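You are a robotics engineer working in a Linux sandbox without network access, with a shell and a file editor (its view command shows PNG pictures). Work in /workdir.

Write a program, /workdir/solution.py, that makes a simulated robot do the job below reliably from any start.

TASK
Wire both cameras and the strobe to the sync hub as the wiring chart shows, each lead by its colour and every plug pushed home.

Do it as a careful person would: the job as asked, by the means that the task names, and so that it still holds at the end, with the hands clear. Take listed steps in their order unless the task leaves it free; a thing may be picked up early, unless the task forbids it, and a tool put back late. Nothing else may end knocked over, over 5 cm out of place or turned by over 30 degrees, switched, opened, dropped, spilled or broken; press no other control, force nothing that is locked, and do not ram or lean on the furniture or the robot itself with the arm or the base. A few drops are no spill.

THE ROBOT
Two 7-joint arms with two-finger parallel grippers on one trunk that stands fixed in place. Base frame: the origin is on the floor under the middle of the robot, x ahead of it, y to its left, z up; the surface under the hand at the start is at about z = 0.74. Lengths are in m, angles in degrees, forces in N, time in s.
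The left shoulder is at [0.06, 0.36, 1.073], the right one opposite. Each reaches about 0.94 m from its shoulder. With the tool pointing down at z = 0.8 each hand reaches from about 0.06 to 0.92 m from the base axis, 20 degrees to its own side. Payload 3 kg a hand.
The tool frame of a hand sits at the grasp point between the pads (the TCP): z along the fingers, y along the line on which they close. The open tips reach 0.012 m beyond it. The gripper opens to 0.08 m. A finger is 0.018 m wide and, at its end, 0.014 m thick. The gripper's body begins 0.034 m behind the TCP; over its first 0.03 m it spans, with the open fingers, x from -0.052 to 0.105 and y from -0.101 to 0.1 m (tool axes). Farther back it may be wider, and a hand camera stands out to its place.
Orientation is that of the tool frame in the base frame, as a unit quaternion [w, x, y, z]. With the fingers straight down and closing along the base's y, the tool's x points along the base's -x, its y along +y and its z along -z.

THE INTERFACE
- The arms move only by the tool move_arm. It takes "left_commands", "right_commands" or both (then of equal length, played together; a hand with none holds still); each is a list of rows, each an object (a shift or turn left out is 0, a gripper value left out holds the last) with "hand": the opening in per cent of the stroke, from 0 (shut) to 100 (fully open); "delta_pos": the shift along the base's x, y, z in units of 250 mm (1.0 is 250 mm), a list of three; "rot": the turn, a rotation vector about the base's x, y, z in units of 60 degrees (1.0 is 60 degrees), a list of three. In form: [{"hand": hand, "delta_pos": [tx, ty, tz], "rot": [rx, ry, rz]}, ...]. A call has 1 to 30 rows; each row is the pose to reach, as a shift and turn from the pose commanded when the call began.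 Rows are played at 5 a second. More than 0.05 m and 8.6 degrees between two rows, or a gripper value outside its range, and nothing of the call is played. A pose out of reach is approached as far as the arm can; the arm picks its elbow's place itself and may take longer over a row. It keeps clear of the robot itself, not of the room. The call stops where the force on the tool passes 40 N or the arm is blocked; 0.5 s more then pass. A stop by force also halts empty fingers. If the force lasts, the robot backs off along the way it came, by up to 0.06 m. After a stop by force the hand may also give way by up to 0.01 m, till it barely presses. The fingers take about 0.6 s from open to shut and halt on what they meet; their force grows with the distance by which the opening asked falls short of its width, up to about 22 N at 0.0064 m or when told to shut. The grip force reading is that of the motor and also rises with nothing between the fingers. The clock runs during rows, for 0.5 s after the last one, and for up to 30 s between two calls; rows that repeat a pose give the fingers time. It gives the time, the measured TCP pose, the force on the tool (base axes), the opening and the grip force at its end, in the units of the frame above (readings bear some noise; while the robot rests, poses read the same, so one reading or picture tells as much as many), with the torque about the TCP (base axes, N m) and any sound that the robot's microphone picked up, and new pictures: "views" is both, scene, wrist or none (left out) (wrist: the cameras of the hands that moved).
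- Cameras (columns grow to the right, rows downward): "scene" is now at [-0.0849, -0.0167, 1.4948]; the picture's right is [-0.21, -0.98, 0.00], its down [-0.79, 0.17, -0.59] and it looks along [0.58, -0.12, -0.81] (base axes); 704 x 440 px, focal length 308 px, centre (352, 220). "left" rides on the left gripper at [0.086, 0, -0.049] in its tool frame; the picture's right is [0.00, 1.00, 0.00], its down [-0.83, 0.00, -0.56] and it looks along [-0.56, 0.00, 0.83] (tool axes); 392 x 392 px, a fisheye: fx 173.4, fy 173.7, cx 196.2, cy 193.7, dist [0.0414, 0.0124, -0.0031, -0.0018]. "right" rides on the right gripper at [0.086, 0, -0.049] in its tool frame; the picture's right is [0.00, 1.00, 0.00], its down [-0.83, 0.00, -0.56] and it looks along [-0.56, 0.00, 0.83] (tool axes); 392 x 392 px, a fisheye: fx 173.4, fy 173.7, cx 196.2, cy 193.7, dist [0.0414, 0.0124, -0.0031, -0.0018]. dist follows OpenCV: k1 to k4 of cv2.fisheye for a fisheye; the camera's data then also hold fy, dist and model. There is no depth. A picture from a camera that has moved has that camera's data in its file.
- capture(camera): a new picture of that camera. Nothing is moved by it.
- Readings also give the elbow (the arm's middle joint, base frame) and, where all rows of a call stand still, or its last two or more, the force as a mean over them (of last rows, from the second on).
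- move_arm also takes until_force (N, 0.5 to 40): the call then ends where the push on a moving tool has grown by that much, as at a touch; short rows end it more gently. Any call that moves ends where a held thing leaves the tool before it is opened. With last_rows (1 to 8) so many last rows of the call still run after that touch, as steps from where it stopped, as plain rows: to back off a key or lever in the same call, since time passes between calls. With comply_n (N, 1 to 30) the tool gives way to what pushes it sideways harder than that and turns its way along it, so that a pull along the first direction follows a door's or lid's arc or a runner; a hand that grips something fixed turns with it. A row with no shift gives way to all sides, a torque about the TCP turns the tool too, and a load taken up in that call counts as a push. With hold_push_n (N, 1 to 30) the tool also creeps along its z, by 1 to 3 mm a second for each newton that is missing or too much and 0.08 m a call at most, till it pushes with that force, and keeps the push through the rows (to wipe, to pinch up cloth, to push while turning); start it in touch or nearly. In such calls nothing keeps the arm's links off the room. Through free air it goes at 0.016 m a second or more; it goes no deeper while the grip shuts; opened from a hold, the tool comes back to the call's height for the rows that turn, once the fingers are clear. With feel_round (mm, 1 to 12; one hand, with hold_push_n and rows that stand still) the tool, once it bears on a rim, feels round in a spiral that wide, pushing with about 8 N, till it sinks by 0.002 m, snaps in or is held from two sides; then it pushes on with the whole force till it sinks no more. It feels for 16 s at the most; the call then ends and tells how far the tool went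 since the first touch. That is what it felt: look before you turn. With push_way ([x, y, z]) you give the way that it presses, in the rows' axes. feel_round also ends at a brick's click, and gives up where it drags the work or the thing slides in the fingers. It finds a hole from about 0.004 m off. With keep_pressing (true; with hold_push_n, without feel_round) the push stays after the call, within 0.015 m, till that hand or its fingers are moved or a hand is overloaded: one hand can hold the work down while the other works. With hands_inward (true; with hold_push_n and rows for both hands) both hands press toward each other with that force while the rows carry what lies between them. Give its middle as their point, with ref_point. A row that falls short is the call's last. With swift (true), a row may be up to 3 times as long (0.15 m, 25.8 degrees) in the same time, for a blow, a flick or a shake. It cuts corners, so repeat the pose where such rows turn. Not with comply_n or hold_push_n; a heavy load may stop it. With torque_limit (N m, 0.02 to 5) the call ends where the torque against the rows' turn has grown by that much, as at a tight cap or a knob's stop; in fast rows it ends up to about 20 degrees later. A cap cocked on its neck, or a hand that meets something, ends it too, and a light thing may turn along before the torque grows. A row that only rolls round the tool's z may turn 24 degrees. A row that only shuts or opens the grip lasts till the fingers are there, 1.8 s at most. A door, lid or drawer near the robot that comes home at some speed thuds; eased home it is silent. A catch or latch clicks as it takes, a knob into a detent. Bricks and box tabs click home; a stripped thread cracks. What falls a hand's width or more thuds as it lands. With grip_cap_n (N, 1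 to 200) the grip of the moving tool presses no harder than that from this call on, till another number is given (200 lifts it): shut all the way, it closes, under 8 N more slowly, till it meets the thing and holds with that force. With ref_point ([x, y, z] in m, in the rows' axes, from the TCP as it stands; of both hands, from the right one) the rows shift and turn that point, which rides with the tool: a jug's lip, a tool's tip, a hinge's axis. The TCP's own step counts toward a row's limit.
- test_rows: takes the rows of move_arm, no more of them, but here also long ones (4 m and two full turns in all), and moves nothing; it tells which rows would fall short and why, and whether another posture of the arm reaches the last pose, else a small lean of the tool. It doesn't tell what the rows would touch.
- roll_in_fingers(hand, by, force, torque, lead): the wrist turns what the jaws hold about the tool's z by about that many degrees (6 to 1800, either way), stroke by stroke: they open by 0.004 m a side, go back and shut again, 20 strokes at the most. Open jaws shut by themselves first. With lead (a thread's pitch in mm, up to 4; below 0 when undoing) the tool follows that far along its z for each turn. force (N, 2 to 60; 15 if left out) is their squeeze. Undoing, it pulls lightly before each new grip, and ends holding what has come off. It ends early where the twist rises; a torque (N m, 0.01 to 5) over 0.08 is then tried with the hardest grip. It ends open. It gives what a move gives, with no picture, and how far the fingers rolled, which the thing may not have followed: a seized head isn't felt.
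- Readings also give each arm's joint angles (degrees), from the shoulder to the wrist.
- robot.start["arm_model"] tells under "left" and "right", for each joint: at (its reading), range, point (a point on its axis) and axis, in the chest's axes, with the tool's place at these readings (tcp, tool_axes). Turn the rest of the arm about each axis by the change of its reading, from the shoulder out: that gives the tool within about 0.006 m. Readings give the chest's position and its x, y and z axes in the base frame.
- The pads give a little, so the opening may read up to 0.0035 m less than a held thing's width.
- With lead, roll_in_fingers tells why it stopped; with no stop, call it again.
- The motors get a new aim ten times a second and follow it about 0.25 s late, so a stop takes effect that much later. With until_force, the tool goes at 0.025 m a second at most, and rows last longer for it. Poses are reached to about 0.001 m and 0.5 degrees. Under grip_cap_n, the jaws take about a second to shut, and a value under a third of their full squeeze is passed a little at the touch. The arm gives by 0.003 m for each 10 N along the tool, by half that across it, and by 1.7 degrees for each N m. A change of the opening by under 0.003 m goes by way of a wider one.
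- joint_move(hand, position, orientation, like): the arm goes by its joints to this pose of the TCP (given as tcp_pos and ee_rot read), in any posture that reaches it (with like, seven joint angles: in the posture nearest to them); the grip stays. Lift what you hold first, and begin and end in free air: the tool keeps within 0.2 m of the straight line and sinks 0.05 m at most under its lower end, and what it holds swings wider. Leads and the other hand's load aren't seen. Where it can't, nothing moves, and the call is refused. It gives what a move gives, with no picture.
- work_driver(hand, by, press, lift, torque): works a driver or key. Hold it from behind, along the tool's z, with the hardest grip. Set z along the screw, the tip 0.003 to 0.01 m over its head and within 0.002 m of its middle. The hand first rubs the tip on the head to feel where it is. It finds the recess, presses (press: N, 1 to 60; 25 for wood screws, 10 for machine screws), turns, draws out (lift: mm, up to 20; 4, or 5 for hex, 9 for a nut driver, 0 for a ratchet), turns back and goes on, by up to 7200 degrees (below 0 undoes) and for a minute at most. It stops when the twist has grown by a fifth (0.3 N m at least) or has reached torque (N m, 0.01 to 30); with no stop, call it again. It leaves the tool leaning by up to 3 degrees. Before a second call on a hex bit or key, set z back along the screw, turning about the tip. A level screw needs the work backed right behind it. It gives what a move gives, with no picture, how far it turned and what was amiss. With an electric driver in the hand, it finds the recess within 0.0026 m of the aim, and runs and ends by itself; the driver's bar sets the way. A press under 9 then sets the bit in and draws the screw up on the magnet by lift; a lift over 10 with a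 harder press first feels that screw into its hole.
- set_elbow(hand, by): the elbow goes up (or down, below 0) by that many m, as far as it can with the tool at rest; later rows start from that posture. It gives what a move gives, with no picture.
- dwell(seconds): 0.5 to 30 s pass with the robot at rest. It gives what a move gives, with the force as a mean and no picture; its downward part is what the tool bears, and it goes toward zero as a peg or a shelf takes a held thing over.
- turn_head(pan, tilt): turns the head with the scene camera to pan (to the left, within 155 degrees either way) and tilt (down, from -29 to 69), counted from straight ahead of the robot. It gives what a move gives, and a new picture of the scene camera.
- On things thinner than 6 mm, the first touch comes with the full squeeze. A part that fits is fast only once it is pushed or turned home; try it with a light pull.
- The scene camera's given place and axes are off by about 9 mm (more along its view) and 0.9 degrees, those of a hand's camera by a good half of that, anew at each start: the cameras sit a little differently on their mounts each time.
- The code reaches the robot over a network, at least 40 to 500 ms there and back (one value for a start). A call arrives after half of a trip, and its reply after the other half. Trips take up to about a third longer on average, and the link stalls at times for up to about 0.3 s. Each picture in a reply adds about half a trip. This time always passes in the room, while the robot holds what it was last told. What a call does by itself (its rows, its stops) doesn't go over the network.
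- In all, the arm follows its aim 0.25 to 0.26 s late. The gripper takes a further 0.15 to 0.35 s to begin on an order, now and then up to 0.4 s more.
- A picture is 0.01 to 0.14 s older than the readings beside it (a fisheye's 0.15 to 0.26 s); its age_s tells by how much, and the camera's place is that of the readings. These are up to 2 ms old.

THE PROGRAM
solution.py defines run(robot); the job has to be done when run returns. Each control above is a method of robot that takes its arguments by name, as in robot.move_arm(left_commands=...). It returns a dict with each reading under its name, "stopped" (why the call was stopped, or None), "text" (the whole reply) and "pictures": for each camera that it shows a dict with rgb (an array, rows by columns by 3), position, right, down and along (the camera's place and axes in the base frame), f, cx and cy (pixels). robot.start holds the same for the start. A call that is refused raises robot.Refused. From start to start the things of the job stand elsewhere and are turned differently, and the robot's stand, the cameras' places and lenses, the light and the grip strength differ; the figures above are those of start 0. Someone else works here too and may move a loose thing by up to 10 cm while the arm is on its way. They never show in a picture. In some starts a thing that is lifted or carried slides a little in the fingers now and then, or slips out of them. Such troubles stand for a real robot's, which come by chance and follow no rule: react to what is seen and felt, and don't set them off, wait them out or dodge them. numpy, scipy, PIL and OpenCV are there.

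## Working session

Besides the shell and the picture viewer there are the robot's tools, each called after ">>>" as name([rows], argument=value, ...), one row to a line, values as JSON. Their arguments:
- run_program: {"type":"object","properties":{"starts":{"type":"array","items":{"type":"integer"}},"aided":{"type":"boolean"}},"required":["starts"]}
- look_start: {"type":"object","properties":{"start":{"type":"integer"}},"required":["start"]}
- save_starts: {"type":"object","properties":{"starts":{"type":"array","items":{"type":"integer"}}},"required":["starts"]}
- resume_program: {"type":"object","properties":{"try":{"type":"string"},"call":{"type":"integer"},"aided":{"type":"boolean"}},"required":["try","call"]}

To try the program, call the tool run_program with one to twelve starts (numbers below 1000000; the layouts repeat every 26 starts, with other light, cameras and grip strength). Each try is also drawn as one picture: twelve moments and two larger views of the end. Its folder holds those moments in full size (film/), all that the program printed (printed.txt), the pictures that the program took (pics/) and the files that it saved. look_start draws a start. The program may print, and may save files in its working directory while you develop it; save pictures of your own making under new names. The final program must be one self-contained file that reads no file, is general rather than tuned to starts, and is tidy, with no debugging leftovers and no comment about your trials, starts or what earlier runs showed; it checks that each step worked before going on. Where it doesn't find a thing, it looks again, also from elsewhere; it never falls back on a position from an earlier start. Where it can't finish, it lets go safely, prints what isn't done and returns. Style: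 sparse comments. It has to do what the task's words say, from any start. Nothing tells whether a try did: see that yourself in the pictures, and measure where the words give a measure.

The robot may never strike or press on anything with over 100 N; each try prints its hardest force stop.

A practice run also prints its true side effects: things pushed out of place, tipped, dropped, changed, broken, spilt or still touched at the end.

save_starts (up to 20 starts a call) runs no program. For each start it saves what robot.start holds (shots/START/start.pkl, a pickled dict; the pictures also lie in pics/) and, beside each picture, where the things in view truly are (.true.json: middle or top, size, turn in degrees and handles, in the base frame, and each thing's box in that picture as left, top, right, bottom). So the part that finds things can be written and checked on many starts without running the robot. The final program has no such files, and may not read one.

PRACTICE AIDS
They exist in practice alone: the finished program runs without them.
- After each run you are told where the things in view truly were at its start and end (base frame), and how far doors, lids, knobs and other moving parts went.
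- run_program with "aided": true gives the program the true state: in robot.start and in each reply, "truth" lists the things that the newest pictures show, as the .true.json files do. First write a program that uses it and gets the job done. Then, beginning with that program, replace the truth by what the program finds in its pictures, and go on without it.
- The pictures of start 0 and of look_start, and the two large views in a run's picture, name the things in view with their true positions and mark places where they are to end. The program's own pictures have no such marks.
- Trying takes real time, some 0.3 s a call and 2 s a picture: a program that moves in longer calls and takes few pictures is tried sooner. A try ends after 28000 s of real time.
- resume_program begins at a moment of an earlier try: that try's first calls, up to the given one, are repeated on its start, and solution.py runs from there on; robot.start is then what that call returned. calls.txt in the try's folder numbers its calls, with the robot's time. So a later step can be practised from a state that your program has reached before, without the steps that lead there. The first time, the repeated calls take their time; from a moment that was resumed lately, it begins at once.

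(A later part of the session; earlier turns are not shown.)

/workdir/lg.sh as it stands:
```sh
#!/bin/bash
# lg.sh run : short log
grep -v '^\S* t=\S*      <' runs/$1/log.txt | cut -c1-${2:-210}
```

>>> run_program(starts=[42,43,45,46,47,49,50,52,53,55,57,67], aided=true)

```text
start 42: the program ran to its end; ended at 1047 s after 377 calls; force stops 0; side effects: none; picture: runs/032_start42/film.png
truly, at the start (base frame, m): red lead middle [0.375, 0.035, 0.743]; red plug middle [0.416, 0.204, 0.747], turned -13.0 degrees; red plug middle [0.335, -0.133, 0.747], turned 167.0 degrees; green lead middle [0.361, -0.122, 0.743]; green plug middle [0.374, 0.081, 0.746], turned -5.0 degrees; green plug middle [0.347, -0.326, 0.746], turned 176.0 degrees; white lead middle [0.416, -0.096, 0.743]; white plug middle [0.423, 0.091, 0.746], turned -3.0 degrees; white plug middle [0.407, -0.282, 0.746], turned 177.0 degrees; blue lead middle [0.525, -0.08, 0.743]; blue plug middle [0.469, 0.114, 0.747], turned 14.0 degrees; blue plug middle [0.554, -0.281, 0.747], turned -179.0 degrees; yellow lead middle [0.505, 0.012, 0.744]; yellow plug middle [0.5, 0.185, 0.746], turned 4.0 degrees; yellow plug middle [0.514, -0.162, 0.746], turned -175.0 degrees; lens middle [0.465, 0.405, 0.759], turned 90.0 degrees
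truly, at the end (base frame, m): red lead middle [0.494, 0.159, 0.767]; red plug middle [0.582, 0.235, 0.78], turned -90.0 degrees; red plug middle [0.582, 0.088, 0.78], turned -90.0 degrees; green lead middle [0.494, -0.214, 0.766]; green plug middle [0.583, -0.092, 0.78], turned 89.0 degrees; green plug middle [0.583, -0.339, 0.78], turned 91.0 degrees; white lead middle [0.494, -0.103, 0.76]; white plug middle [0.581, -0.002, 0.78], turned -90.0 degrees; white plug middle [0.581, -0.197, 0.78], turned -89.0 degrees; blue lead middle [0.496, -0.173, 0.758]; blue plug middle [0.582, -0.047, 0.78], turned -90.0 degrees; blue plug middle [0.583, -0.295, 0.78], turned -90.0 degrees; yellow lead middle [0.494, 0.115, 0.765]; yellow plug middle [0.583, 0.191, 0.78], turned -90.0 degrees; yellow plug middle [0.583, 0.043, 0.78], turned -90.0 degrees; diffuser cap middle [0.385, 0.49, 0.746], turned 90.0 degrees
A blue plug is in its socket.
A blue plug is in its socket.
A yellow plug is in its socket.
A yellow plug is in its socket.
A white plug is in its socket.
A white plug is in its socket.
A green plug is in its socket.
A green plug is in its socket.
A red plug is in its socket.
A red plug is in its socket.
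All five leads are wired.

start 43: the program ran to its end; ended at 984 s after 361 calls; force stops 0; side effects: none; picture: runs/032_start43/film.png
truly, at the start (base frame, m): red lead middle [0.358, 0.034, 0.744]; red plug middle [0.352, 0.207, 0.747], turned 0.0 degrees; red plug middle [0.373, -0.139, 0.747], turned -174.0 degrees; green lead middle [0.355, -0.071, 0.743]; green plug middle [0.364, 0.131, 0.746], turned 2.0 degrees; green plug middle [0.34, -0.273, 0.746], turned 180.0 degrees; white lead middle [0.427, 0.093, 0.743]; white plug middle [0.448, 0.278, 0.746], turned -7.0 degrees; white plug middle [0.405, -0.093, 0.746], turned 173.0 degrees; blue lead middle [0.495, -0.102, 0.743]; blue plug middle [0.487, 0.101, 0.747], turned 2.0 degrees; blue plug middle [0.503, -0.305, 0.747], turned -178.0 degrees; yellow lead middle [0.559, 0.177, 0.743]; yellow plug middle [0.555, 0.351, 0.746], turned 1.0 degrees; yellow plug middle [0.564, 0.003, 0.746], turned -179.0 degrees; wiring chart middle [0.83, 0.12, 0.873], turned -84.0 degrees
truly, at the end (base frame, m): red lead middle [0.494, 0.209, 0.769]; red plug middle [0.582, 0.285, 0.78], turned -90.0 degrees; red plug middle [0.582, 0.138, 0.78], turned -90.0 degrees; green lead middle [0.494, -0.167, 0.763]; green plug middle [0.583, -0.042, 0.78], turned -90.0 degrees; green plug middle [0.583, -0.289, 0.78], turned -91.0 degrees; white lead middle [0.493, -0.052, 0.761]; white plug middle [0.581, 0.048, 0.78], turned -90.0 degrees; white plug middle [0.581, -0.147, 0.78], turned -90.0 degrees; blue lead middle [0.495, -0.123, 0.76]; blue plug middle [0.583, 0.003, 0.78], turned -90.0 degrees; blue plug middle [0.583, -0.245, 0.78], turned -90.0 degrees; yellow lead middle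 [0.494, 0.17, 0.768]; yellow plug middle [0.583, 0.241, 0.78], turned 90.0 degrees; yellow plug middle [0.583, 0.093, 0.78], turned 89.0 degrees; diffuser cap middle [0.385, 0.54, 0.746], turned 90.0 degrees
A yellow plug is in its socket.
A yellow plug is in its socket.
A blue plug is in its socket.
A blue plug is in its socket.
A white plug is in its socket.
A white plug is in its socket.
A red plug is in its socket.
A red plug is in its socket.
A green plug is in its socket.
A green plug is in its socket.
All five leads are wired.

start 45: the program ran to its end; ended at 1308 s after 470 calls; force stops 0; side effects: none; picture: runs/032_start45/film.png
truly, at the start (base frame, m): red lead middle [0.476, 0.186, 0.743]; red plug middle [0.45, 0.358, 0.747], turned 9.0 degrees; red plug middle [0.503, 0.015, 0.747], turned -171.0 degrees; green lead middle [0.419, -0.07, 0.743]; green plug middle [0.411, 0.134, 0.746], turned 3.0 degrees; green plug middle [0.43, -0.274, 0.746], turned -177.0 degrees; white lead middle [0.526, 0.151, 0.743]; white plug middle [0.505, 0.337, 0.746], turned 6.0 degrees; white plug middle [0.545, -0.035, 0.746], turned -174.0 degrees; blue lead middle [0.582, -0.108, 0.743]; blue plug middle [0.55, 0.093, 0.747], turned 8.0 degrees; blue plug middle [0.623, -0.308, 0.747], turned -167.0 degrees; yellow lead middle [0.595, 0.006, 0.743]; yellow plug middle [0.572, 0.178, 0.746], turned 8.0 degrees; yellow plug middle [0.62, -0.166, 0.746], turned -172.0 degrees; lens middle [0.515, 0.505, 0.759], turned 90.0 degrees
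truly, at the end (base frame, m): red lead middle [0.544, 0.258, 0.766]; red plug middle [0.632, 0.335, 0.78], turned -89.0 degrees; red plug middle [0.632, 0.188, 0.78], turned -90.0 degrees; green lead middle [0.544, -0.117, 0.763]; green plug middle [0.633, 0.008, 0.78], turned -90.0 degrees; green plug middle [0.633, -0.239, 0.78], turned -90.0 degrees; white lead middle [0.544, -0.001, 0.761]; white plug middle [0.631, 0.098, 0.78], turned -90.0 degrees; white plug middle [0.631, -0.097, 0.78], turned -89.0 degrees; blue lead middle [0.546, -0.072, 0.759]; blue plug middle [0.632, 0.053, 0.78], turned -90.0 degrees; blue plug middle [0.633, -0.195, 0.78], turned -90.0 degrees; yellow lead middle [0.544, 0.213, 0.773]; yellow plug middle [0.633, 0.291, 0.78], turned -86.0 degrees; yellow plug middle [0.633, 0.143, 0.78], turned 91.0 degrees; knurled nut middle [0.435, 0.51, 0.748], turned 90.0 degrees
truly, parts that move: tag box left front ear turns from 90 (shut) to 0 (open) degrees: -0 at the start, -0 to -0 on the way, -0 at the end
Setback: something is in the way at the yellow plug.
A red plug is in its socket.
A red plug is in its socket.
A yellow plug is in its socket.
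A yellow plug is in its socket.
A blue plug is in its socket.
A blue plug is in its socket.
A white plug is in its socket.
A white plug is in its socket.
A green plug is in its socket.
A green plug is in its socket.
All five leads are wired.

start 46: the program ran to its end; ended at 1280 s after 454 calls; force stops 0; side effects: none; picture: runs/032_start46/film.png
truly, at the start (base frame, m): red lead middle [0.436, 0.111, 0.743]; red plug middle [0.437, 0.284, 0.747], turned 0.0 degrees; red plug middle [0.434, -0.063, 0.747], turned 179.0 degrees; green lead middle [0.515, -0.069, 0.743]; green plug middle [0.498, 0.134, 0.746], turned 5.0 degrees; green plug middle [0.533, -0.272, 0.746], turned -175.0 degrees; white lead middle [0.595, -0.105, 0.743]; white plug middle [0.598, 0.081, 0.746], turned -1.0 degrees; white plug middle [0.589, -0.292, 0.746], turned 179.0 degrees; blue lead middle [0.657, -0.151, 0.743]; blue plug middle [0.647, 0.052, 0.747], turned 4.0 degrees; blue plug middle [0.667, -0.354, 0.747], turned -177.0 degrees; yellow lead middle [0.64, -0.021, 0.744]; yellow plug middle [0.622, 0.152, 0.746], turned 1.0 degrees; yellow plug middle [0.68, -0.19, 0.746], turned -162.0 degrees; motion logger middle [0.535, -0.47, 0.748], turned -10.0 degrees
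truly, at the end (base frame, m): red lead middle [0.594, 0.209, 0.768]; red plug middle [0.682, 0.285, 0.781], turned -90.0 degrees; red plug middle [0.682, 0.138, 0.78], turned -90.0 degrees; green lead middle [0.594, -0.167, 0.764]; green plug middle [0.683, -0.042, 0.78], turned -90.0 degrees; green plug middle [0.683, -0.289, 0.78], turned -90.0 degrees; white lead middle [0.593, -0.046, 0.765]; white plug middle [0.681, 0.048, 0.78], turned 90.0 degrees; white plug middle [0.681, -0.147, 0.78], turned 90.0 degrees; blue lead middle [0.596, -0.122, 0.76]; blue plug middle [0.682, 0.003, 0.78], turned -90.0 degrees; blue plug middle [0.682, -0.244, 0.78], turned -90.0 degrees; yellow lead middle [0.596, 0.165, 0.761]; yellow plug middle [0.683, 0.241, 0.78], turned -90.0 degrees; yellow plug middle [0.683, 0.093, 0.78], turned -89.0 degrees; diffuser cap middle [0.485, 0.54, 0.746], turned 90.0 degrees
truly, parts that move: tag box left front ear turns from 90 (shut) to 0 (open) degrees: -0 at the start, -0 to -0 on the way, -0 at the end
A blue plug is in its socket.
A blue plug is in its socket.
A yellow plug is in its socket.
A yellow plug is in its socket.
A white plug is in its socket.
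A white plug is in its socket.
A green plug is in its socket.
A green plug is in its socket.
A red plug is in its socket.
A red plug is in its socket.
All five leads are wired.

start 47: the program ran to its end; ended at 983 s after 385 calls; force stops 0; side effects: none; picture: runs/032_start47/film.png
truly, at the start (base frame, m): red lead middle [0.415, 0.136, 0.743]; red plug middle [0.425, 0.309, 0.747], turned -8.0 degrees; red plug middle [0.41, -0.037, 0.747], turned 175.0 degrees; green lead middle [0.455, 0.181, 0.743]; green plug middle [0.442, 0.382, 0.746], turned 15.0 degrees; green plug middle [0.447, -0.022, 0.746], turned -179.0 degrees; white lead middle [0.482, 0.094, 0.743]; white plug middle [0.492, 0.28, 0.746], turned -3.0 degrees; white plug middle [0.47, -0.092, 0.746], turned 177.0 degrees; blue lead middle [0.558, 0.038, 0.743]; blue plug middle [0.53, 0.24, 0.747], turned 8.0 degrees; blue plug middle [0.586, -0.163, 0.747], turned -172.0 degrees; yellow lead middle [0.564, 0.186, 0.743]; yellow plug middle [0.543, 0.359, 0.746], turned 7.0 degrees; yellow plug middle [0.586, 0.014, 0.746], turned -173.0 degrees; lens middle [0.515, 0.555, 0.759], turned 90.0 degrees
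truly, at the end (base frame, m): red lead middle [0.543, 0.309, 0.769]; red plug middle [0.632, 0.385, 0.78], turned -90.0 degrees; red plug middle [0.633, 0.238, 0.78], turned -90.0 degrees; green lead middle [0.544, -0.068, 0.762]; green plug middle [0.633, 0.058, 0.78], turned -90.0 degrees; green plug middle [0.633, -0.189, 0.78], turned -90.0 degrees; white lead middle [0.544, 0.047, 0.761]; white plug middle [0.631, 0.148, 0.78], turned -90.0 degrees; white plug middle [0.631, -0.047, 0.78], turned -89.0 degrees; blue lead middle [0.546, -0.024, 0.758]; blue plug middle [0.633, 0.103, 0.78], turned -90.0 degrees; blue plug middle [0.632, -0.145, 0.78], turned -90.0 degrees; yellow lead middle [0.544, 0.265, 0.767]; yellow plug middle [0.633, 0.341, 0.78], turned -94.0 degrees; yellow plug middle [0.633, 0.193, 0.78], turned -22.0 degrees; knurled nut middle [0.435, 0.56, 0.748], turned 90.0 degrees
truly, parts that move: tag box left front ear turns from 90 (shut) to 0 (open) degrees: -0 at the start, -0 to -0 on the way, -0 at the end
A yellow plug is in its socket.
A yellow plug is in its socket.
A blue plug is in its socket.
A blue plug is in its socket.
A white plug is in its socket.
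A white plug is in its socket.
A green plug is in its socket.
A green plug is in its socket.
A red plug is in its socket.
A red plug is in its socket.
All five leads are wired.

start 49: the program ran to its end; ended at 932 s after 364 calls; force stops 0; side effects: none; picture: runs/032_start49/film.png
truly, at the start (base frame, m): red lead middle [0.39, 0.11, 0.743]; red plug middle [0.405, 0.283, 0.747], turned -5.0 degrees; red plug middle [0.375, -0.063, 0.747], turned 175.0 degrees; green lead middle [0.407, -0.085, 0.743]; green plug middle [0.432, 0.118, 0.746], turned -7.0 degrees; green plug middle [0.383, -0.287, 0.746], turned 173.0 degrees; white lead middle [0.474, -0.036, 0.743]; white plug middle [0.474, 0.151, 0.746], turned 0.0 degrees; white plug middle [0.471, -0.222, 0.746], turned 180.0 degrees; blue lead middle [0.521, -0.131, 0.743]; blue plug middle [0.51, 0.073, 0.747], turned 3.0 degrees; blue plug middle [0.531, -0.334, 0.747], turned -177.0 degrees; yellow lead middle [0.561, 0.05, 0.743]; yellow plug middle [0.538, 0.222, 0.746], turned 8.0 degrees; yellow plug middle [0.586, -0.123, 0.746], turned -172.0 degrees; lens middle [0.515, 0.455, 0.759], turned 90.0 degrees
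truly, at the end (base frame, m): red lead middle [0.544, 0.209, 0.767]; red plug middle [0.632, 0.285, 0.78], turned -90.0 degrees; red plug middle [0.632, 0.139, 0.78], turned -90.0 degrees; green lead middle [0.545, -0.167, 0.762]; green plug middle [0.633, -0.042, 0.78], turned -90.0 degrees; green plug middle [0.633, -0.289, 0.78], turned -90.0 degrees; white lead middle [0.543, -0.051, 0.764]; white plug middle [0.631, 0.049, 0.78], turned -91.0 degrees; white plug middle [0.631, -0.147, 0.78], turned -90.0 degrees; blue lead middle [0.546, -0.122, 0.759]; blue plug middle [0.632, 0.003, 0.78], turned -90.0 degrees; blue plug middle [0.633, -0.245, 0.78], turned -90.0 degrees; yellow lead middle [0.544, 0.165, 0.765]; yellow plug middle [0.633, 0.241, 0.78], turned -91.0 degrees; yellow plug middle [0.633, 0.094, 0.78], turned -91.0 degrees; diffuser cap middle [0.435, 0.54, 0.746], turned 90.0 degrees
Setback: the fingers do not hold the yellow plug squarely.
A blue plug is in its socket.
A blue plug is in its socket.
A green plug is in its socket.
A green plug is in its socket.
Setback: something is in the way at the red plug.
A yellow plug is in its socket.
A yellow plug is in its socket.
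A white plug is in its socket.
A white plug is in its socket.
A red plug is in its socket.
A red plug is in its socket.
All five leads are wired.

start 50: the program ran to its end; ended at 2038 s after 724 calls; force stops 0; side effects: none; picture: runs/032_start50/film.png
truly, at the start (base frame, m): red lead middle [0.293, -0.049, 0.743]; red plug middle [0.31, 0.123, 0.747], turned -5.0 degrees; red plug middle [0.277, -0.222, 0.747], turned 175.0 degrees; green lead middle [0.476, -0.242, 0.765]; green plug middle [0.572, -0.092, 0.834], turned 2.0 degrees; green plug middle [0.435, -0.433, 0.746], turned 170.0 degrees; white lead middle [0.494, 0.044, 0.743]; white plug middle [0.479, 0.23, 0.746], turned 0.0 degrees; white plug middle [0.524, -0.14, 0.746], turned -172.0 degrees; blue lead middle [0.453, -0.136, 0.743]; blue plug middle [0.448, 0.067, 0.747], turned 2.0 degrees; blue plug middle [0.459, -0.339, 0.747], turned -177.0 degrees; yellow lead middle [0.5, -0.011, 0.744]; yellow plug middle [0.536, 0.159, 0.746], turned -10.0 degrees; yellow plug middle [0.461, -0.18, 0.746], turned 166.0 degrees; wiring chart middle [0.812, 0.082, 0.873], turned -90.0 degrees
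truly, at the end (base frame, m): red lead middle [0.444, 0.16, 0.765]; red plug middle [0.532, 0.235, 0.78], turned -90.0 degrees; red plug middle [0.532, 0.088, 0.78], turned -90.0 degrees; green lead middle [0.445, -0.219, 0.763]; green plug middle [0.533, -0.092, 0.78], turned -90.0 degrees; green plug middle [0.533, -0.339, 0.78], turned -90.0 degrees; white lead middle [0.446, -0.104, 0.761]; white plug middle [0.531, -0.002, 0.78], turned -90.0 degrees; white plug middle [0.531, -0.197, 0.78], turned -89.0 degrees; blue lead middle [0.446, -0.172, 0.757]; blue plug middle [0.532, -0.047, 0.78], turned -90.0 degrees; blue plug middle [0.533, -0.295, 0.78], turned -90.0 degrees; yellow lead middle [0.444, 0.116, 0.766]; yellow plug middle [0.533, 0.191, 0.78], turned -91.0 degrees; yellow plug middle [0.533, 0.043, 0.78], turned -90.0 degrees; camera module middle [0.415, 0.485, 0.761], turned -76.0 degrees
A red plug is in its socket.
A red plug is in its socket.
A blue plug is in its socket.
Setback: something is in the way at the green cable.
A blue plug is in its socket.
A white plug is in its socket.
A white plug is in its socket.
A yellow plug is in its socket.
A yellow plug is in its socket.
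A green plug is in its socket.
A green plug is in its socket.
All five leads are wired.

start 52: the program ran to its end; ended at 1352 s after 511 calls; force stops 0; side effects: none; picture: runs/032_start52/film.png
truly, at the start (base frame, m): red lead middle [0.305, -0.132, 0.743]; red plug middle [0.294, 0.041, 0.747], turned 4.0 degrees; red plug middle [0.316, -0.305, 0.747], turned -176.0 degrees; green lead middle [0.434, -0.247, 0.744]; green plug middle [0.507, -0.057, 0.746], turned -22.0 degrees; green plug middle [0.382, -0.443, 0.746], turned 165.0 degrees; white lead middle [0.421, -0.067, 0.744]; white plug middle [0.371, 0.112, 0.746], turned 16.0 degrees; white plug middle [0.496, -0.236, 0.747], turned -147.0 degrees; blue lead middle [0.451, -0.217, 0.743]; blue plug middle [0.421, -0.02, 0.747], turned -9.0 degrees; blue plug middle [0.497, -0.415, 0.747], turned -174.0 degrees; yellow lead middle [0.441, 0.007, 0.744]; yellow plug middle [0.464, 0.179, 0.746], turned -6.0 degrees; yellow plug middle [0.387, -0.157, 0.746], turned 151.0 degrees; motion logger middle [0.385, -0.57, 0.748], turned -10.0 degrees
truly, at the end (base frame, m): red lead middle [0.444, 0.109, 0.767]; red plug middle [0.532, 0.185, 0.78], turned -90.0 degrees; red plug middle [0.532, 0.039, 0.78], turned -90.0 degrees; green lead middle [0.444, -0.269, 0.762]; green plug middle [0.533, -0.142, 0.78], turned -89.0 degrees; green plug middle [0.533, -0.389, 0.78], turned -90.0 degrees; white lead middle [0.445, -0.151, 0.759]; white plug middle [0.531, -0.052, 0.78], turned -90.0 degrees; white plug middle [0.531, -0.247, 0.78], turned -90.0 degrees; blue lead middle [0.444, -0.219, 0.761]; blue plug middle [0.533, -0.097, 0.78], turned -90.0 degrees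; blue plug middle [0.533, -0.345, 0.78], turned -90.0 degrees; yellow lead middle [0.445, 0.064, 0.766]; yellow plug middle [0.533, 0.141, 0.78], turned -90.0 degrees; yellow plug middle [0.533, -0.007, 0.78], turned -90.0 degrees; motion logger middle [0.385, -0.57, 0.748], turned -10.0 degrees
A yellow plug is in its socket.
A yellow plug is in its socket.
A red plug is in its socket.
A red plug is in its socket.
A white plug is in its socket.
A white plug is in its socket.
A blue plug is in its socket.
A blue plug is in its socket.
A green plug is in its socket.
A green plug is in its socket.
All five leads are wired.

start 53: the program ran to its end; ended at 1137 s after 415 calls; force stops 0; side effects: none; picture: runs/032_start53/film.png
truly, at the start (base frame, m): red lead middle [0.454, 0.106, 0.743]; red plug middle [0.441, 0.279, 0.747], turned 4.0 degrees; red plug middle [0.467, -0.067, 0.747], turned -176.0 degrees; green lead middle [0.534, -0.238, 0.743]; green plug middle [0.509, -0.035, 0.746], turned 7.0 degrees; green plug middle [0.562, -0.44, 0.746], turned -173.0 degrees; white lead middle [0.548, -0.054, 0.745]; white plug middle [0.552, 0.128, 0.746], turned 12.0 degrees; white plug middle [0.543, -0.234, 0.747], turned -164.0 degrees; blue lead middle [0.544, -0.037, 0.743]; blue plug middle [0.477, 0.154, 0.747], turned 9.0 degrees; blue plug middle [0.611, -0.227, 0.747], turned -172.0 degrees; yellow lead middle [0.591, 0.072, 0.743]; yellow plug middle [0.576, 0.245, 0.746], turned 5.0 degrees; yellow plug middle [0.607, -0.102, 0.746], turned -175.0 degrees; lens middle [0.565, 0.405, 0.759], turned 90.0 degrees
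truly, at the end (base frame, m): red lead middle [0.594, 0.158, 0.766]; red plug middle [0.683, 0.235, 0.78], turned -90.0 degrees; red plug middle [0.682, 0.088, 0.78], turned -89.0 degrees; green lead middle [0.594, -0.218, 0.764]; green plug middle [0.683, -0.092, 0.78], turned -90.0 degrees; green plug middle [0.683, -0.339, 0.78], turned -90.0 degrees; white lead middle [0.593, -0.104, 0.762]; white plug middle [0.681, -0.002, 0.78], turned -90.0 degrees; white plug middle [0.681, -0.197, 0.78], turned -90.0 degrees; blue lead middle [0.595, -0.172, 0.76]; blue plug middle [0.683, -0.047, 0.78], turned -90.0 degrees; blue plug middle [0.682, -0.295, 0.78], turned -90.0 degrees; yellow lead middle [0.594, 0.114, 0.765]; yellow plug middle [0.683, 0.191, 0.78], turned -90.0 degrees; yellow plug middle [0.683, 0.043, 0.78], turned -90.0 degrees; diffuser cap middle [0.485, 0.49, 0.746], turned 90.0 degrees
A yellow plug is in its socket.
A yellow plug is in its socket.
A red plug is in its socket.
A red plug is in its socket.
A blue plug is in its socket.
A blue plug is in its socket.
A white plug is in its socket.
A white plug is in its socket.
A green plug is in its socket.
A green plug is in its socket.
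All five leads are wired.

start 55: the program ran to its end; ended at 1180 s after 428 calls; force stops 0; side effects: none; picture: runs/032_start55/film.png
truly, at the start (base frame, m): red lead middle [0.378, 0.202, 0.745]; red plug middle [0.386, 0.375, 0.747], turned -4.0 degrees; red plug middle [0.351, 0.031, 0.748], turned 161.0 degrees; green lead middle [0.361, -0.048, 0.744]; green plug middle [0.365, 0.156, 0.746], turned 1.0 degrees; green plug middle [0.359, -0.252, 0.746], turned -179.0 degrees; white lead middle [0.471, 0.085, 0.743]; white plug middle [0.433, 0.268, 0.746], turned 12.0 degrees; white plug middle [0.508, -0.098, 0.746], turned -168.0 degrees; blue lead middle [0.374, 0.016, 0.743]; blue plug middle [0.317, 0.21, 0.747], turned 13.0 degrees; blue plug middle [0.424, -0.181, 0.747], turned -166.0 degrees; yellow lead middle [0.52, 0.201, 0.743]; yellow plug middle [0.526, 0.375, 0.746], turned -2.0 degrees; yellow plug middle [0.516, 0.027, 0.746], turned 178.0 degrees; lens middle [0.415, 0.505, 0.759], turned 90.0 degrees
truly, at the end (base frame, m): red lead middle [0.444, 0.258, 0.767]; red plug middle [0.533, 0.335, 0.78], turned -90.0 degrees; red plug middle [0.532, 0.188, 0.78], turned -91.0 degrees; green lead middle [0.445, -0.118, 0.761]; green plug middle [0.533, 0.008, 0.78], turned -90.0 degrees; green plug middle [0.533, -0.239, 0.78], turned -90.0 degrees; white lead middle [0.454, -0.021, 0.764]; white plug middle [0.531, 0.098, 0.78], turned -91.0 degrees; white plug middle [0.531, -0.097, 0.78], turned -89.0 degrees; blue lead middle [0.444, -0.073, 0.763]; blue plug middle [0.532, 0.053, 0.78], turned -90.0 degrees; blue plug middle [0.532, -0.195, 0.78], turned -90.0 degrees; yellow lead middle [0.444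, 0.215, 0.765]; yellow plug middle [0.533, 0.291, 0.78], turned -90.0 degrees; yellow plug middle [0.533, 0.143, 0.78], turned -90.0 degrees; lens middle [0.415, 0.505, 0.759], turned 90.0 degrees
truly, parts that move: tag box left inner wall turns from 90 (shut) to 0 (open) degrees: 0 at the start, 0 to 0 on the way, 0 at the end
A yellow plug is in its socket.
A yellow plug is in its socket.
A white plug is in its socket.
Setback: the white plug was gripped too high.
A white plug is in its socket.
A red plug is in its socket.
A red plug is in its socket.
A green plug is in its socket.
A green plug is in its socket.
A blue plug is in its socket.
A blue plug is in its socket.
All five leads are wired.

start 57: the program ran to its end; ended at 1349 s after 485 calls; force stops 1, the hardest at 40 N; side effects: none; picture: runs/032_start57/film.png
truly, at the start (base frame, m): red lead middle [0.501, 0.088, 0.743]; red plug middle [0.533, 0.258, 0.747], turned -9.0 degrees; red plug middle [0.464, -0.081, 0.747], turned 172.0 degrees; green lead middle [0.487, -0.089, 0.744]; green plug middle [0.461, 0.112, 0.746], turned 11.0 degrees; green plug middle [0.496, -0.293, 0.746], turned -177.0 degrees; white lead middle [0.656, 0.057, 0.743]; white plug middle [0.65, 0.244, 0.746], turned 0.0 degrees; white plug middle [0.663, -0.13, 0.746], turned -178.0 degrees; blue lead middle [0.605, -0.173, 0.743]; blue plug middle [0.588, 0.03, 0.747], turned 5.0 degrees; blue plug middle [0.615, -0.376, 0.747], turned -179.0 degrees; yellow lead middle [0.556, 0.022, 0.75]; yellow plug middle [0.671, 0.142, 0.746], turned -26.0 degrees; yellow plug middle [0.397, -0.033, 0.746], turned 91.0 degrees; lens middle [0.565, 0.405, 0.759], turned 90.0 degrees
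truly, at the end (base frame, m): red lead middle [0.593, 0.159, 0.769]; red plug middle [0.682, 0.235, 0.78], turned -90.0 degrees; red plug middle [0.682, 0.088, 0.78], turned -90.0 degrees; green lead middle [0.594, -0.216, 0.762]; green plug middle [0.683, -0.092, 0.78], turned -90.0 degrees; green plug middle [0.683, -0.339, 0.78], turned -90.0 degrees; white lead middle [0.594, -0.103, 0.761]; white plug middle [0.681, -0.002, 0.78], turned -90.0 degrees; white plug middle [0.681, -0.197, 0.78], turned -90.0 degrees; blue lead middle [0.595, -0.173, 0.76]; blue plug middle [0.682, -0.047, 0.78], turned -89.0 degrees; blue plug middle [0.683, -0.295, 0.78], turned -90.0 degrees; yellow lead middle [0.606, 0.139, 0.774]; yellow plug middle [0.683, 0.191, 0.78], turned 90.0 degrees; yellow plug middle [0.683, 0.043, 0.78], turned 91.0 degrees; diffuser cap middle [0.485, 0.49, 0.746], turned 90.0 degrees
Setback: the fingers do not hold just the blue cable.
A blue plug is in its socket.
A blue plug is in its socket.
A white plug is in its socket.
A white plug is in its socket.
A yellow plug is in its socket.
Setback: the fingers do not hold the yellow plug squarely.
Setback: the yellow plug was gripped too high.
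A yellow plug is in its socket.
A green plug is in its socket.
A green plug is in its socket.
A red plug is in its socket.
A red plug is in its socket.
All five leads are wired.

start 67: the program ran to its end; ended at 1067 s after 387 calls; force stops 0; side effects: none; picture: runs/032_start67/film.png
truly, at the start (base frame, m): red lead middle [0.481, 0.193, 0.743]; red plug middle [0.515, 0.363, 0.747], turned -11.0 degrees; red plug middle [0.448, 0.023, 0.747], turned 169.0 degrees; green lead middle [0.488, 0.07, 0.743]; green plug middle [0.485, 0.274, 0.746], turned 1.0 degrees; green plug middle [0.493, -0.134, 0.746], turned -179.0 degrees; white lead middle [0.625, -0.057, 0.745]; white plug middle [0.515, 0.067, 0.747], turned 70.0 degrees; white plug middle [0.628, -0.231, 0.746], turned 163.0 degrees; blue lead middle [0.608, -0.011, 0.743]; blue plug middle [0.64, 0.189, 0.747], turned -4.0 degrees; blue plug middle [0.576, -0.211, 0.747], turned 176.0 degrees; yellow lead middle [0.587, 0.155, 0.743]; yellow plug middle [0.613, 0.327, 0.746], turned -8.0 degrees; yellow plug middle [0.537, -0.011, 0.746], turned 158.0 degrees; wiring chart middle [0.957, -0.033, 0.873], turned -93.0 degrees
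truly, at the end (base frame, m): red lead middle [0.594, 0.259, 0.767]; red plug middle [0.682, 0.335, 0.78], turned -90.0 degrees; red plug middle [0.682, 0.188, 0.78], turned -90.0 degrees; green lead middle [0.593, -0.116, 0.764]; green plug middle [0.683, 0.008, 0.78], turned -90.0 degrees; green plug middle [0.683, -0.239, 0.78], turned -90.0 degrees; white lead middle [0.594, 0.002, 0.765]; white plug middle [0.681, 0.098, 0.78], turned 92.0 degrees; white plug middle [0.681, -0.097, 0.78], turned 90.0 degrees; blue lead middle [0.596, -0.072, 0.759]; blue plug middle [0.682, 0.053, 0.78], turned -89.0 degrees; blue plug middle [0.683, -0.195, 0.78], turned -90.0 degrees; yellow lead middle [0.594, 0.214, 0.765]; yellow plug middle [0.683, 0.291, 0.78], turned -90.0 degrees; yellow plug middle [0.683, 0.143, 0.78], turned -90.0 degrees; knurled nut middle [0.485, 0.51, 0.748], turned 90.0 degrees
truly, parts that move: tag box left front ear turns from 90 (shut) to 0 (open) degrees: -0 at the start, -0 to -0 on the way, -0 at the end
A blue plug is in its socket.
A blue plug is in its socket.
A white plug is in its socket.
A white plug is in its socket.
A yellow plug is in its socket.
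A yellow plug is in its socket.
A green plug is in its socket.
A green plug is in its socket.
A red plug is in its socket.
A red plug is in its socket.
All five leads are wired.
```

```bash
cd /workdir && ls && wc -l src/*.py && ls runs | tail -15
```

```text
build.sh
cal0.npz
cal0.py
cam.py
cases.pkl
core.py
crop.py
data.py
dev.sh
devhook.py
devlib.py
ed.py
exp2.py
exp3.py
exp4.py
exp5.py
exp6.py
explib.py
ikid.py
kin.py
ld.py
lg.sh
mont.py
old_f_job.py.bak
pics
runs
sh.py
shots
solution.py
src
src_ctx4
src_ctx6
st.py
start0
t1.py
t10.py
t11.py
t12.py
t13.py
t14.py
t15.py
t16.py
t17.py
t18.py
t19.py
t2.py
t20.py
t21.py
t22.py
t23.py
t24.py
t25.py
t26.py
t27.py
t28.py
t29.py
t3.py
t30.py
t4.py
t5.py
t6.py
t7.py
t8.py
t9.py
v
  146 src/a_base.py
  115 src/b_rig.py
  295 src/c_leads.py
  196 src/d_arms.py
  117 src/e_hand.py
  245 src/f_layout.py
  466 src/g_job.py
 1580 total
029_start41
030_start41
031_start41
032_start42
032_start43
032_start45
032_start46
032_start47
032_start49
032_start50
032_start52
032_start53
032_start55
032_start57
032_start67
```

```bash
cd /workdir && ./lg.sh 032_start50 170 | head -150
```

```text
[63 t=141] STOCK 0 home 0 12.4s pic 079_right
[63 t=141] move_closer <green [ 0.028 -0.088  0.092] h40 p0 s1.06>
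[63 t=141] move_plug <green [ 0.028 -0.088  0.092] h40 p0 s1.06> <green [-0.16  -0.09   0.006] h60 p0 s1.06>
[69 t=159]   sight <green [ 0.0248 -0.0917  0.0932] h40 p9 s0.92> err(along,across,up) [-0.5  2.2 -0.6] h -51.8 p -3.0
[72 t=168]   gripped left 0.0105 G(f1 l6 [-0.0049  0.      0.0109])
[73 t=179] lay_down left P([-0.1625 -0.0943  0.0169] yaw-120)
[81 t=195] STOCK 1 home 0 5.7s pic 102_right
[81 t=195] draw_out <yellow [-0.082 -0.176  0.006] h-100 p0 s1.12> .
[81 t=195] rake yellow P([-0.0552 -0.12    0.014 ] yaw-0) .
[86 t=220]   down left P([-0.0552 -0.12    0.0135] yaw-0) open 0.0 off [ 0.4 -1.5  1. ]
[94 t=234] STOCK 2 home 0 5.6s pic 117_right
[94 t=234] draw_out <yellow [-0.022  0.142  0.006] h70 p0 s1.13> .
[94 t=234] pinch yellow P([-0.0818  0.004   0.012 ] yaw33) 0.02125741971402667 P([-0.19   0.004  0.03 ] yaw53)
[98 t=252]   centred by [-1.1  1.7  0. ]
[100 t=258]   down right P([-0.0829  0.0057  0.012 ] yaw33) open 0.0218 off [-1.1 -0.8  1. ]
[108 t=278] STOCK 3 home 0 5.6s pic 133_right
[108 t=278] draw_out <yellow [-0.1296 -0.146   0.002 ] h0 p0 s1.00> .
[108 t=278] move_plug <yellow [-0.122 -0.158  0.006] h-50 p0 s1.17> <yellow [-0.1793 -0.158   0.006 ] h-90 p0 s1.00>
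[114 t=298]   sight <yellow [-0.1228 -0.1577  0.0087] h-51 p-4 s0.98> err(along,across,up) [-0.1  0.2  1.5] h 1.6 p 2.5
[117 t=308]   gripped left 0.0104 G(f0 l6 [-0.0047  0.      0.012 ])
[118 t=314] lay_down left P([-0.1793 -0.1533  0.018 ] yaw-90)
[126 t=329] STOCK 4 home 0 5.5s pic 154_right
[126 t=329] draw_out <white [-0.066  0.236  0.006] h90 p0 s1.03> .
[126 t=329] rake white P([-0.0513  0.2     0.014 ] yaw-0) .
[131 t=356]   down right P([-0.0513  0.2     0.0135] yaw-0) open 0.0001 off [1.  0.3 1. ]
[139 t=370] STOCK 5 home 0 5.4s pic 169_right
[139 t=370] draw_out <white [-0.096  0.234  0.006] h100 p0 s1.01> .
[139 t=370] pinch white P([-0.088  0.198  0.012] yaw-41) 0.0324632735438461 P([-0.13   0.278  0.03 ] yaw-81)
[143 t=389]   centred by [-0.7 -0.8  0. ]
[146 t=397]   down left P([-0.0887  0.1972  0.012 ] yaw-41) open 0.0326 off [-0.9 -0.5  1.6]
[154 t=418] STOCK 6 home 0 5.7s pic 186_right
[154 t=418] draw_out <white [-0.026 -0.046  0.006] h-70 p0 s0.85> .
[154 t=418] pinch white P([-0.0498  0.0088  0.0138] yaw-16) 0.04156452676216031 P([-0.1028 -0.0312  0.0318] yaw-66)
[158 t=436]   centred by [0.8 2.9 0. ]
[160 t=443]   down left P([-0.049   0.0117  0.0138] yaw-16) open 0.0414 off [-1.1 -1.8  0.4]
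[168 t=461] STOCK 7 home 0 5.0s pic 202_right
[168 t=461] draw_out <white [-0.076 -0.08   0.006] h-70 p0 s1.07> .
[168 t=461] pinch white P([-0.152  0.154  0.012] yaw90) 0.013999999999999999 P([-0.2    0.174  0.03 ] yaw90)
[172 t=478]   centred by [-1.  0.  0.]
[175 t=487]   down right P([-0.153  0.154  0.012] yaw90) open 0.0142 off [-1.2 -0.1  0.5]
[183 t=505] STOCK 8 home 0 5.5s pic 218_right
[183 t=505] draw_out <yellow [-0.086   0.1024  0.002 ] h0 p0 s1.00> .
[183 t=505] move_plug <yellow [-0.074  0.108  0.006] h20 p0 s1.17> <yellow [-0.1384  0.148   0.006 ] h90 p0 s1.00>
[189 t=525]   sight <yellow [-0.0777  0.1079  0.0065] h20 p0 s0.96> err(along,across,up) [-0.9 -0.3  0.4] h -0.0 p 0.1
[192 t=535]   gripped right 0.0105 G(f0 l6 [-0.0036  0.      0.0083])
[193 t=541] lay_down right P([-0.1384  0.1444  0.0143] yaw90)
[201 t=556] STOCK 9 home 0 5.3s pic 238_right
[201 t=556] draw_out <yellow [-0.1352  0.14    0.002 ] h0 p0 s1.00> .
[201 t=556] pinch yellow P([-0.1442  0.08    0.012 ] yaw84) 0.013999999999999999 P([-0.19  0.1   0.03] yaw84)
[205 t=573]   centred by [-1.   0.1  0. ]
[207 t=580]   down right P([-0.1452  0.0801  0.012 ] yaw84) open 0.0136 off [ 0.9 -0.1  0.4]
[215 t=598] STOCK 10 home 0 5.2s pic 253_right
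[215 t=598] plug_in <red [-0.234  0.122  0.006] h80 p0 s1.21>
[221 t=615]   sight <red [-0.2365  0.1225  0.007 ] h84 p0 s0.93> err(along,across,up) [-1.2  0.7 -0.1] h -0.9 p 0.3
[224 t=625]   gripped right 0.0152 G(f0 l6 [-0.0023  0.      0.011 ])
[228 t=650]    text heard: snap
[228 t=650]    press {'feel_round': 4} True [5.  0.2 0.8]
[228 t=650]   push True off [-1.6  0.8  0.5] open 0.0152
[234 t=660] STOCK 11 home 1 5.1s pic 274_right
[234 t=660] plug_in <red [-0.228 -0.002  0.006] h-110 p0 s1.28>
[240 t=677]   sight <red [-0.228   0.0021  0.0072] h-111 p-0 s0.91> err(along,across,up) [-1.7  0.3  0.1] h -0.3 p 0.7
[243 t=687]   gripped right 0.0153 G(f1 l6 [-0.0043 -0.      0.0061])
[247 t=709]    text heard: snap
[247 t=709]    press {'feel_round': 4} True [5.4 0.6 0.2]
[247 t=709]   push True off [-0.7  0.9  0.1] open 0.0153
[253 t=721] STOCK 12 home 2 4.3s pic 294_right
[253 t=721] draw_out <green [-0.1382 -0.128   0.002 ] h0 p0 s1.00> .
[253 t=721] pinch green P([-0.096 -0.398  0.012] yaw-90) 0.013999999999999999 P([-0.13  -0.478  0.03 ] yaw-90)
[257 t=737]   centred by [-1.  0.  0.]
[260 t=745]   down right P([-0.097 -0.398  0.012] yaw-90) open 0.0142 off [-0.9  0.7  0.4]
[272 t=773] STOCK 13 home 2 8.9s pic 315_right
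[272 t=773]      MISSING green
[272 t=773] draw_out <blue [-0.1302 -0.084   0.002 ] h0 p0 s1.00> .
[272 t=773] pinch blue P([-0.1133  0.016   0.012 ] yaw71) 0.013999999999999999 P([-0.16   0.056  0.03 ] yaw71)
[276 t=788]   centred by [-1.9  0.7  0. ]
[278 t=795]   down right P([-0.1152  0.0167  0.012 ] yaw71) open 0.0137 off [ 0.3 -1.4  1. ]
[290 t=822] STOCK 14 home 2 8.7s pic 334_right
[290 t=822]      MISSING white
[290 t=822] draw_out <blue [-0.1138 -0.248   0.002 ] h0 p0 s1.00> .
[290 t=822] move_plug <blue [-0.102 -0.29   0.006] h-70 p0 s1.19> <blue [-0.1297 -0.37    0.007 ] h-90 p0 s1.00>
[296 t=841]   sight <blue [-0.1037 -0.2877  0.0074] h-74 p-1 s0.85> err(along,across,up) [-1.5 -0.4  0.3] h -0.2 p 0.1
[299 t=851]   gripped right 0.0152 G(f0 l6 [-0.0039 -0.      0.0091])
[300 t=858] lay_down right P([-0.1297 -0.3661  0.0161] yaw-90)
[308 t=874] STOCK 15 home 2 4.7s pic 353_right
[308 t=874] draw_out <green [-0.118 -0.488  0.006] h-100 p0 s0.91> .
[308 t=874] pinch green P([-0.1086 -0.438   0.012 ] yaw-103) 0.013999999999999999 P([-0.11  -0.478  0.03 ] yaw-103)
[312 t=890]   centred by [-1.9  0.4  0. ]
[314 t=898]   down right P([-0.1105 -0.4376  0.012 ] yaw-103) open 0.0142 off [-0.6  0.   0.4]
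[326 t=924] STOCK 16 home 2 8.2s pic 372_right
[326 t=924]      MISSING green
[326 t=924] draw_out <blue [-0.138 -0.218  0.002] h0 p0 s1.00> .
[326 t=924] pinch blue P([-0.144 -0.014  0.012] yaw93) 0.013999999999999999 P([-0.15   0.026  0.03 ] yaw93)
[330 t=940]   centred by [-0.  0.  0.]
[333 t=948]   down right P([-0.144 -0.014  0.012] yaw93) open 0.0136 off [ 0.  -0.   0.5]
[345 t=974] STOCK 17 home 2 8.6s pic 392_right
[345 t=974]      MISSING green
[345 t=974] draw_out <green [-0.102  -0.4084  0.002 ] h0 p0 s1.00> .
[345 t=974] move_plug <green [-0.152 -0.132  0.006] h110 p0 s0.91> <green [-0.1115 -0.092   0.006 ] h90 p0 s1.00>
[351 t=992]   sight <green [-0.1492 -0.1366  0.0064] h109 p1 s0.88> err(along,across,up) [4.4 0.8 0.3] h 178.6 p 1.4
[354 t=1001]   gripped left 0.0101 G(f1 l6 [-0.0035 -0.      0.0118])
[355 t=1007] lay_down left P([-0.1115 -0.0955  0.0178] yaw-90)
[363 t=1022] STOCK 18 home 2 4.7s pic 411_right
[363 t=1022] draw_out <green [-0.1124 -0.164   0.002 ] h0 p0 s1.00> .
[363 t=1022] pinch green P([-0.11  -0.144  0.012] yaw-93) 0.013999999999999999 P([-0.21  -0.144  0.03 ] yaw-93)
[367 t=1038]   centred by [-1.  0.  0.]
[369 t=1045]   down left P([-0.111 -0.144  0.012] yaw-93) open 0.0143 off [-0.  -0.5  0.8]
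[377 t=1064] STOCK 19 home 2 4.6s pic 426_right
[377 t=1064] draw_out <blue [-0.1324 -0.23    0.002 ] h0 p0 s1.00> .
[377 t=1064] pinch blue P([-0.1348 -0.208   0.012 ] yaw97) 0.013999999999999999 P([-0.18  -0.208  0.03 ] yaw97)
[381 t=1084]   centred by [-0.  0.  0.]
[383 t=1091]   down left P([-0.1348 -0.208   0.012 ] yaw97) open 0.0145 off [0.6 0.4 0.9]
[395 t=1121] STOCK 20 home 2 9.2s pic 445_right
[395 t=1121]      MISSING yellow
[395 t=1121]      MISSING white
[395 t=1121] plug_in <blue [-0.144 -0.328  0.006] h-70 p0 s0.93>
[401 t=1138]   sight <blue [-0.1458 -0.3247  0.0078] h-72 p3 s0.72> err(along,across,up) [-1.7 -0.4  0.7] h -1.2 p 3.2
[404 t=1148]   gripped right 0.0151 G(f0 l6 [-0.0035 -0.      0.0081])
[408 t=1164]    press {'feel_round': 4} False [8.9 0.7 1.7]
[409 t=1169]    text heard: snap
[409 t=1169]    press {'feel_round': 7} True [ 2.  -0.7  0.1]
[409 t=1169]   push True off [-0.8 -0.1  1.6] open 0.0151
[415 t=1178] STOCK 21 home 3 4.7s pic 466_right
[415 t=1178] draw_out <green [-0.052  -0.2701  0.002 ] h0 p0 s1.00> .
[415 t=1178] pinch green P([-0.0567 -0.2678  0.0138] yaw-21) 0.017343578383495564 P([-0.1427 -0.3078  0.0318] yaw-31)
[419 t=1193]   centred by [-0.4 -0.9  0. ]
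[421 t=1198]   TROUBLE set_down something is in the way at the green cable right 0.0171 P([-0.0559 -0.2699  0.0361] yaw-21) F [-0.4  0.3  3.8] [ 35.4  23.6 -26.2 151.1 -3
[427 t=1207] STOCK 22 home 3 4.7s pic 478_right
[427 t=1207] draw_out <green [-0.06  -0.274  0.002] h0 p0 s1.00> .
[427 t=1207] pinch green P([-0.08   -0.2608  0.012 ] yaw-32) 0.013999999999999999 P([-0.14   -0.3008  0.03  ] yaw-32)
[431 t=1222]   centred by [-1.6 -2.5  0. ]
[434 t=1230]   down right P([-0.0816 -0.2633  0.012 ] yaw-32) open 0.0143 off [ 1.  -0.   5.3]
[446 t=1257] STOCK 23 home 3 7.8s pic 498_right
[446 t=1257] plug_in <blue [-0.154  0.022  0.006] h90 p0 s1.14>
[452 t=1274]   sight <blue [-0.1545  0.0226  0.007 ] h92 p0 s0.83> err(along,across,up) [-2.3 -0.8 -0.1] h 0.6 p 0.1
[455 t=1284]   gripped left 0.0151 G(f1 l6 [-0.0046  0.      0.008 ])
[459 t=1300]    text heard: snap
[459 t=1300]    press {'feel_round': 4} True [11.1  0.7  0.5]
[459 t=1300]   push True off [-0.8  0.3  0.4] open 0.0151
[469 t=1320] STOCK 24 home 4 7.8s pic 522_right
[469 t=1320] plug_in <white [-0.16  -0.062  0.006] h-70 p0 s0.94>
[475 t=1336]   sight <white [-0.1606 -0.0642  0.0076] h-75 p0 s0.82> err(along,across,up) [-0.3  0.5  0.5] h 0.7 p 0.2
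[478 t=1345]   gripped left 0.0116 G(f0 l6 [-0.0029  0.      0.0087])
[482 t=1367]    text heard: snap
[482 t=1367]    press {'feel_round': 4} True [9.2 0.1 0.6]
[482 t=1367]   push True off [0.8 0.2 1.1] open 0.0113
[492 t=1386] STOCK 25 home 5 7.5s pic 546_right
[492 t=1386] plug_in <white [-0.202  0.08   0.006] h110 p0 s0.84>
[498 t=1403]   sight <white [-0.2002  0.0795  0.0071] h106 p-1 s0.80> err(along,across,up) [-0.5  0.8 -0. ] h 0.4 p -1.3
[501 t=1413]   gripped right 0.0118 G(f0 l6 [-0.0044 -0.      0.0116])
[505 t=1432]    text heard: snap
```

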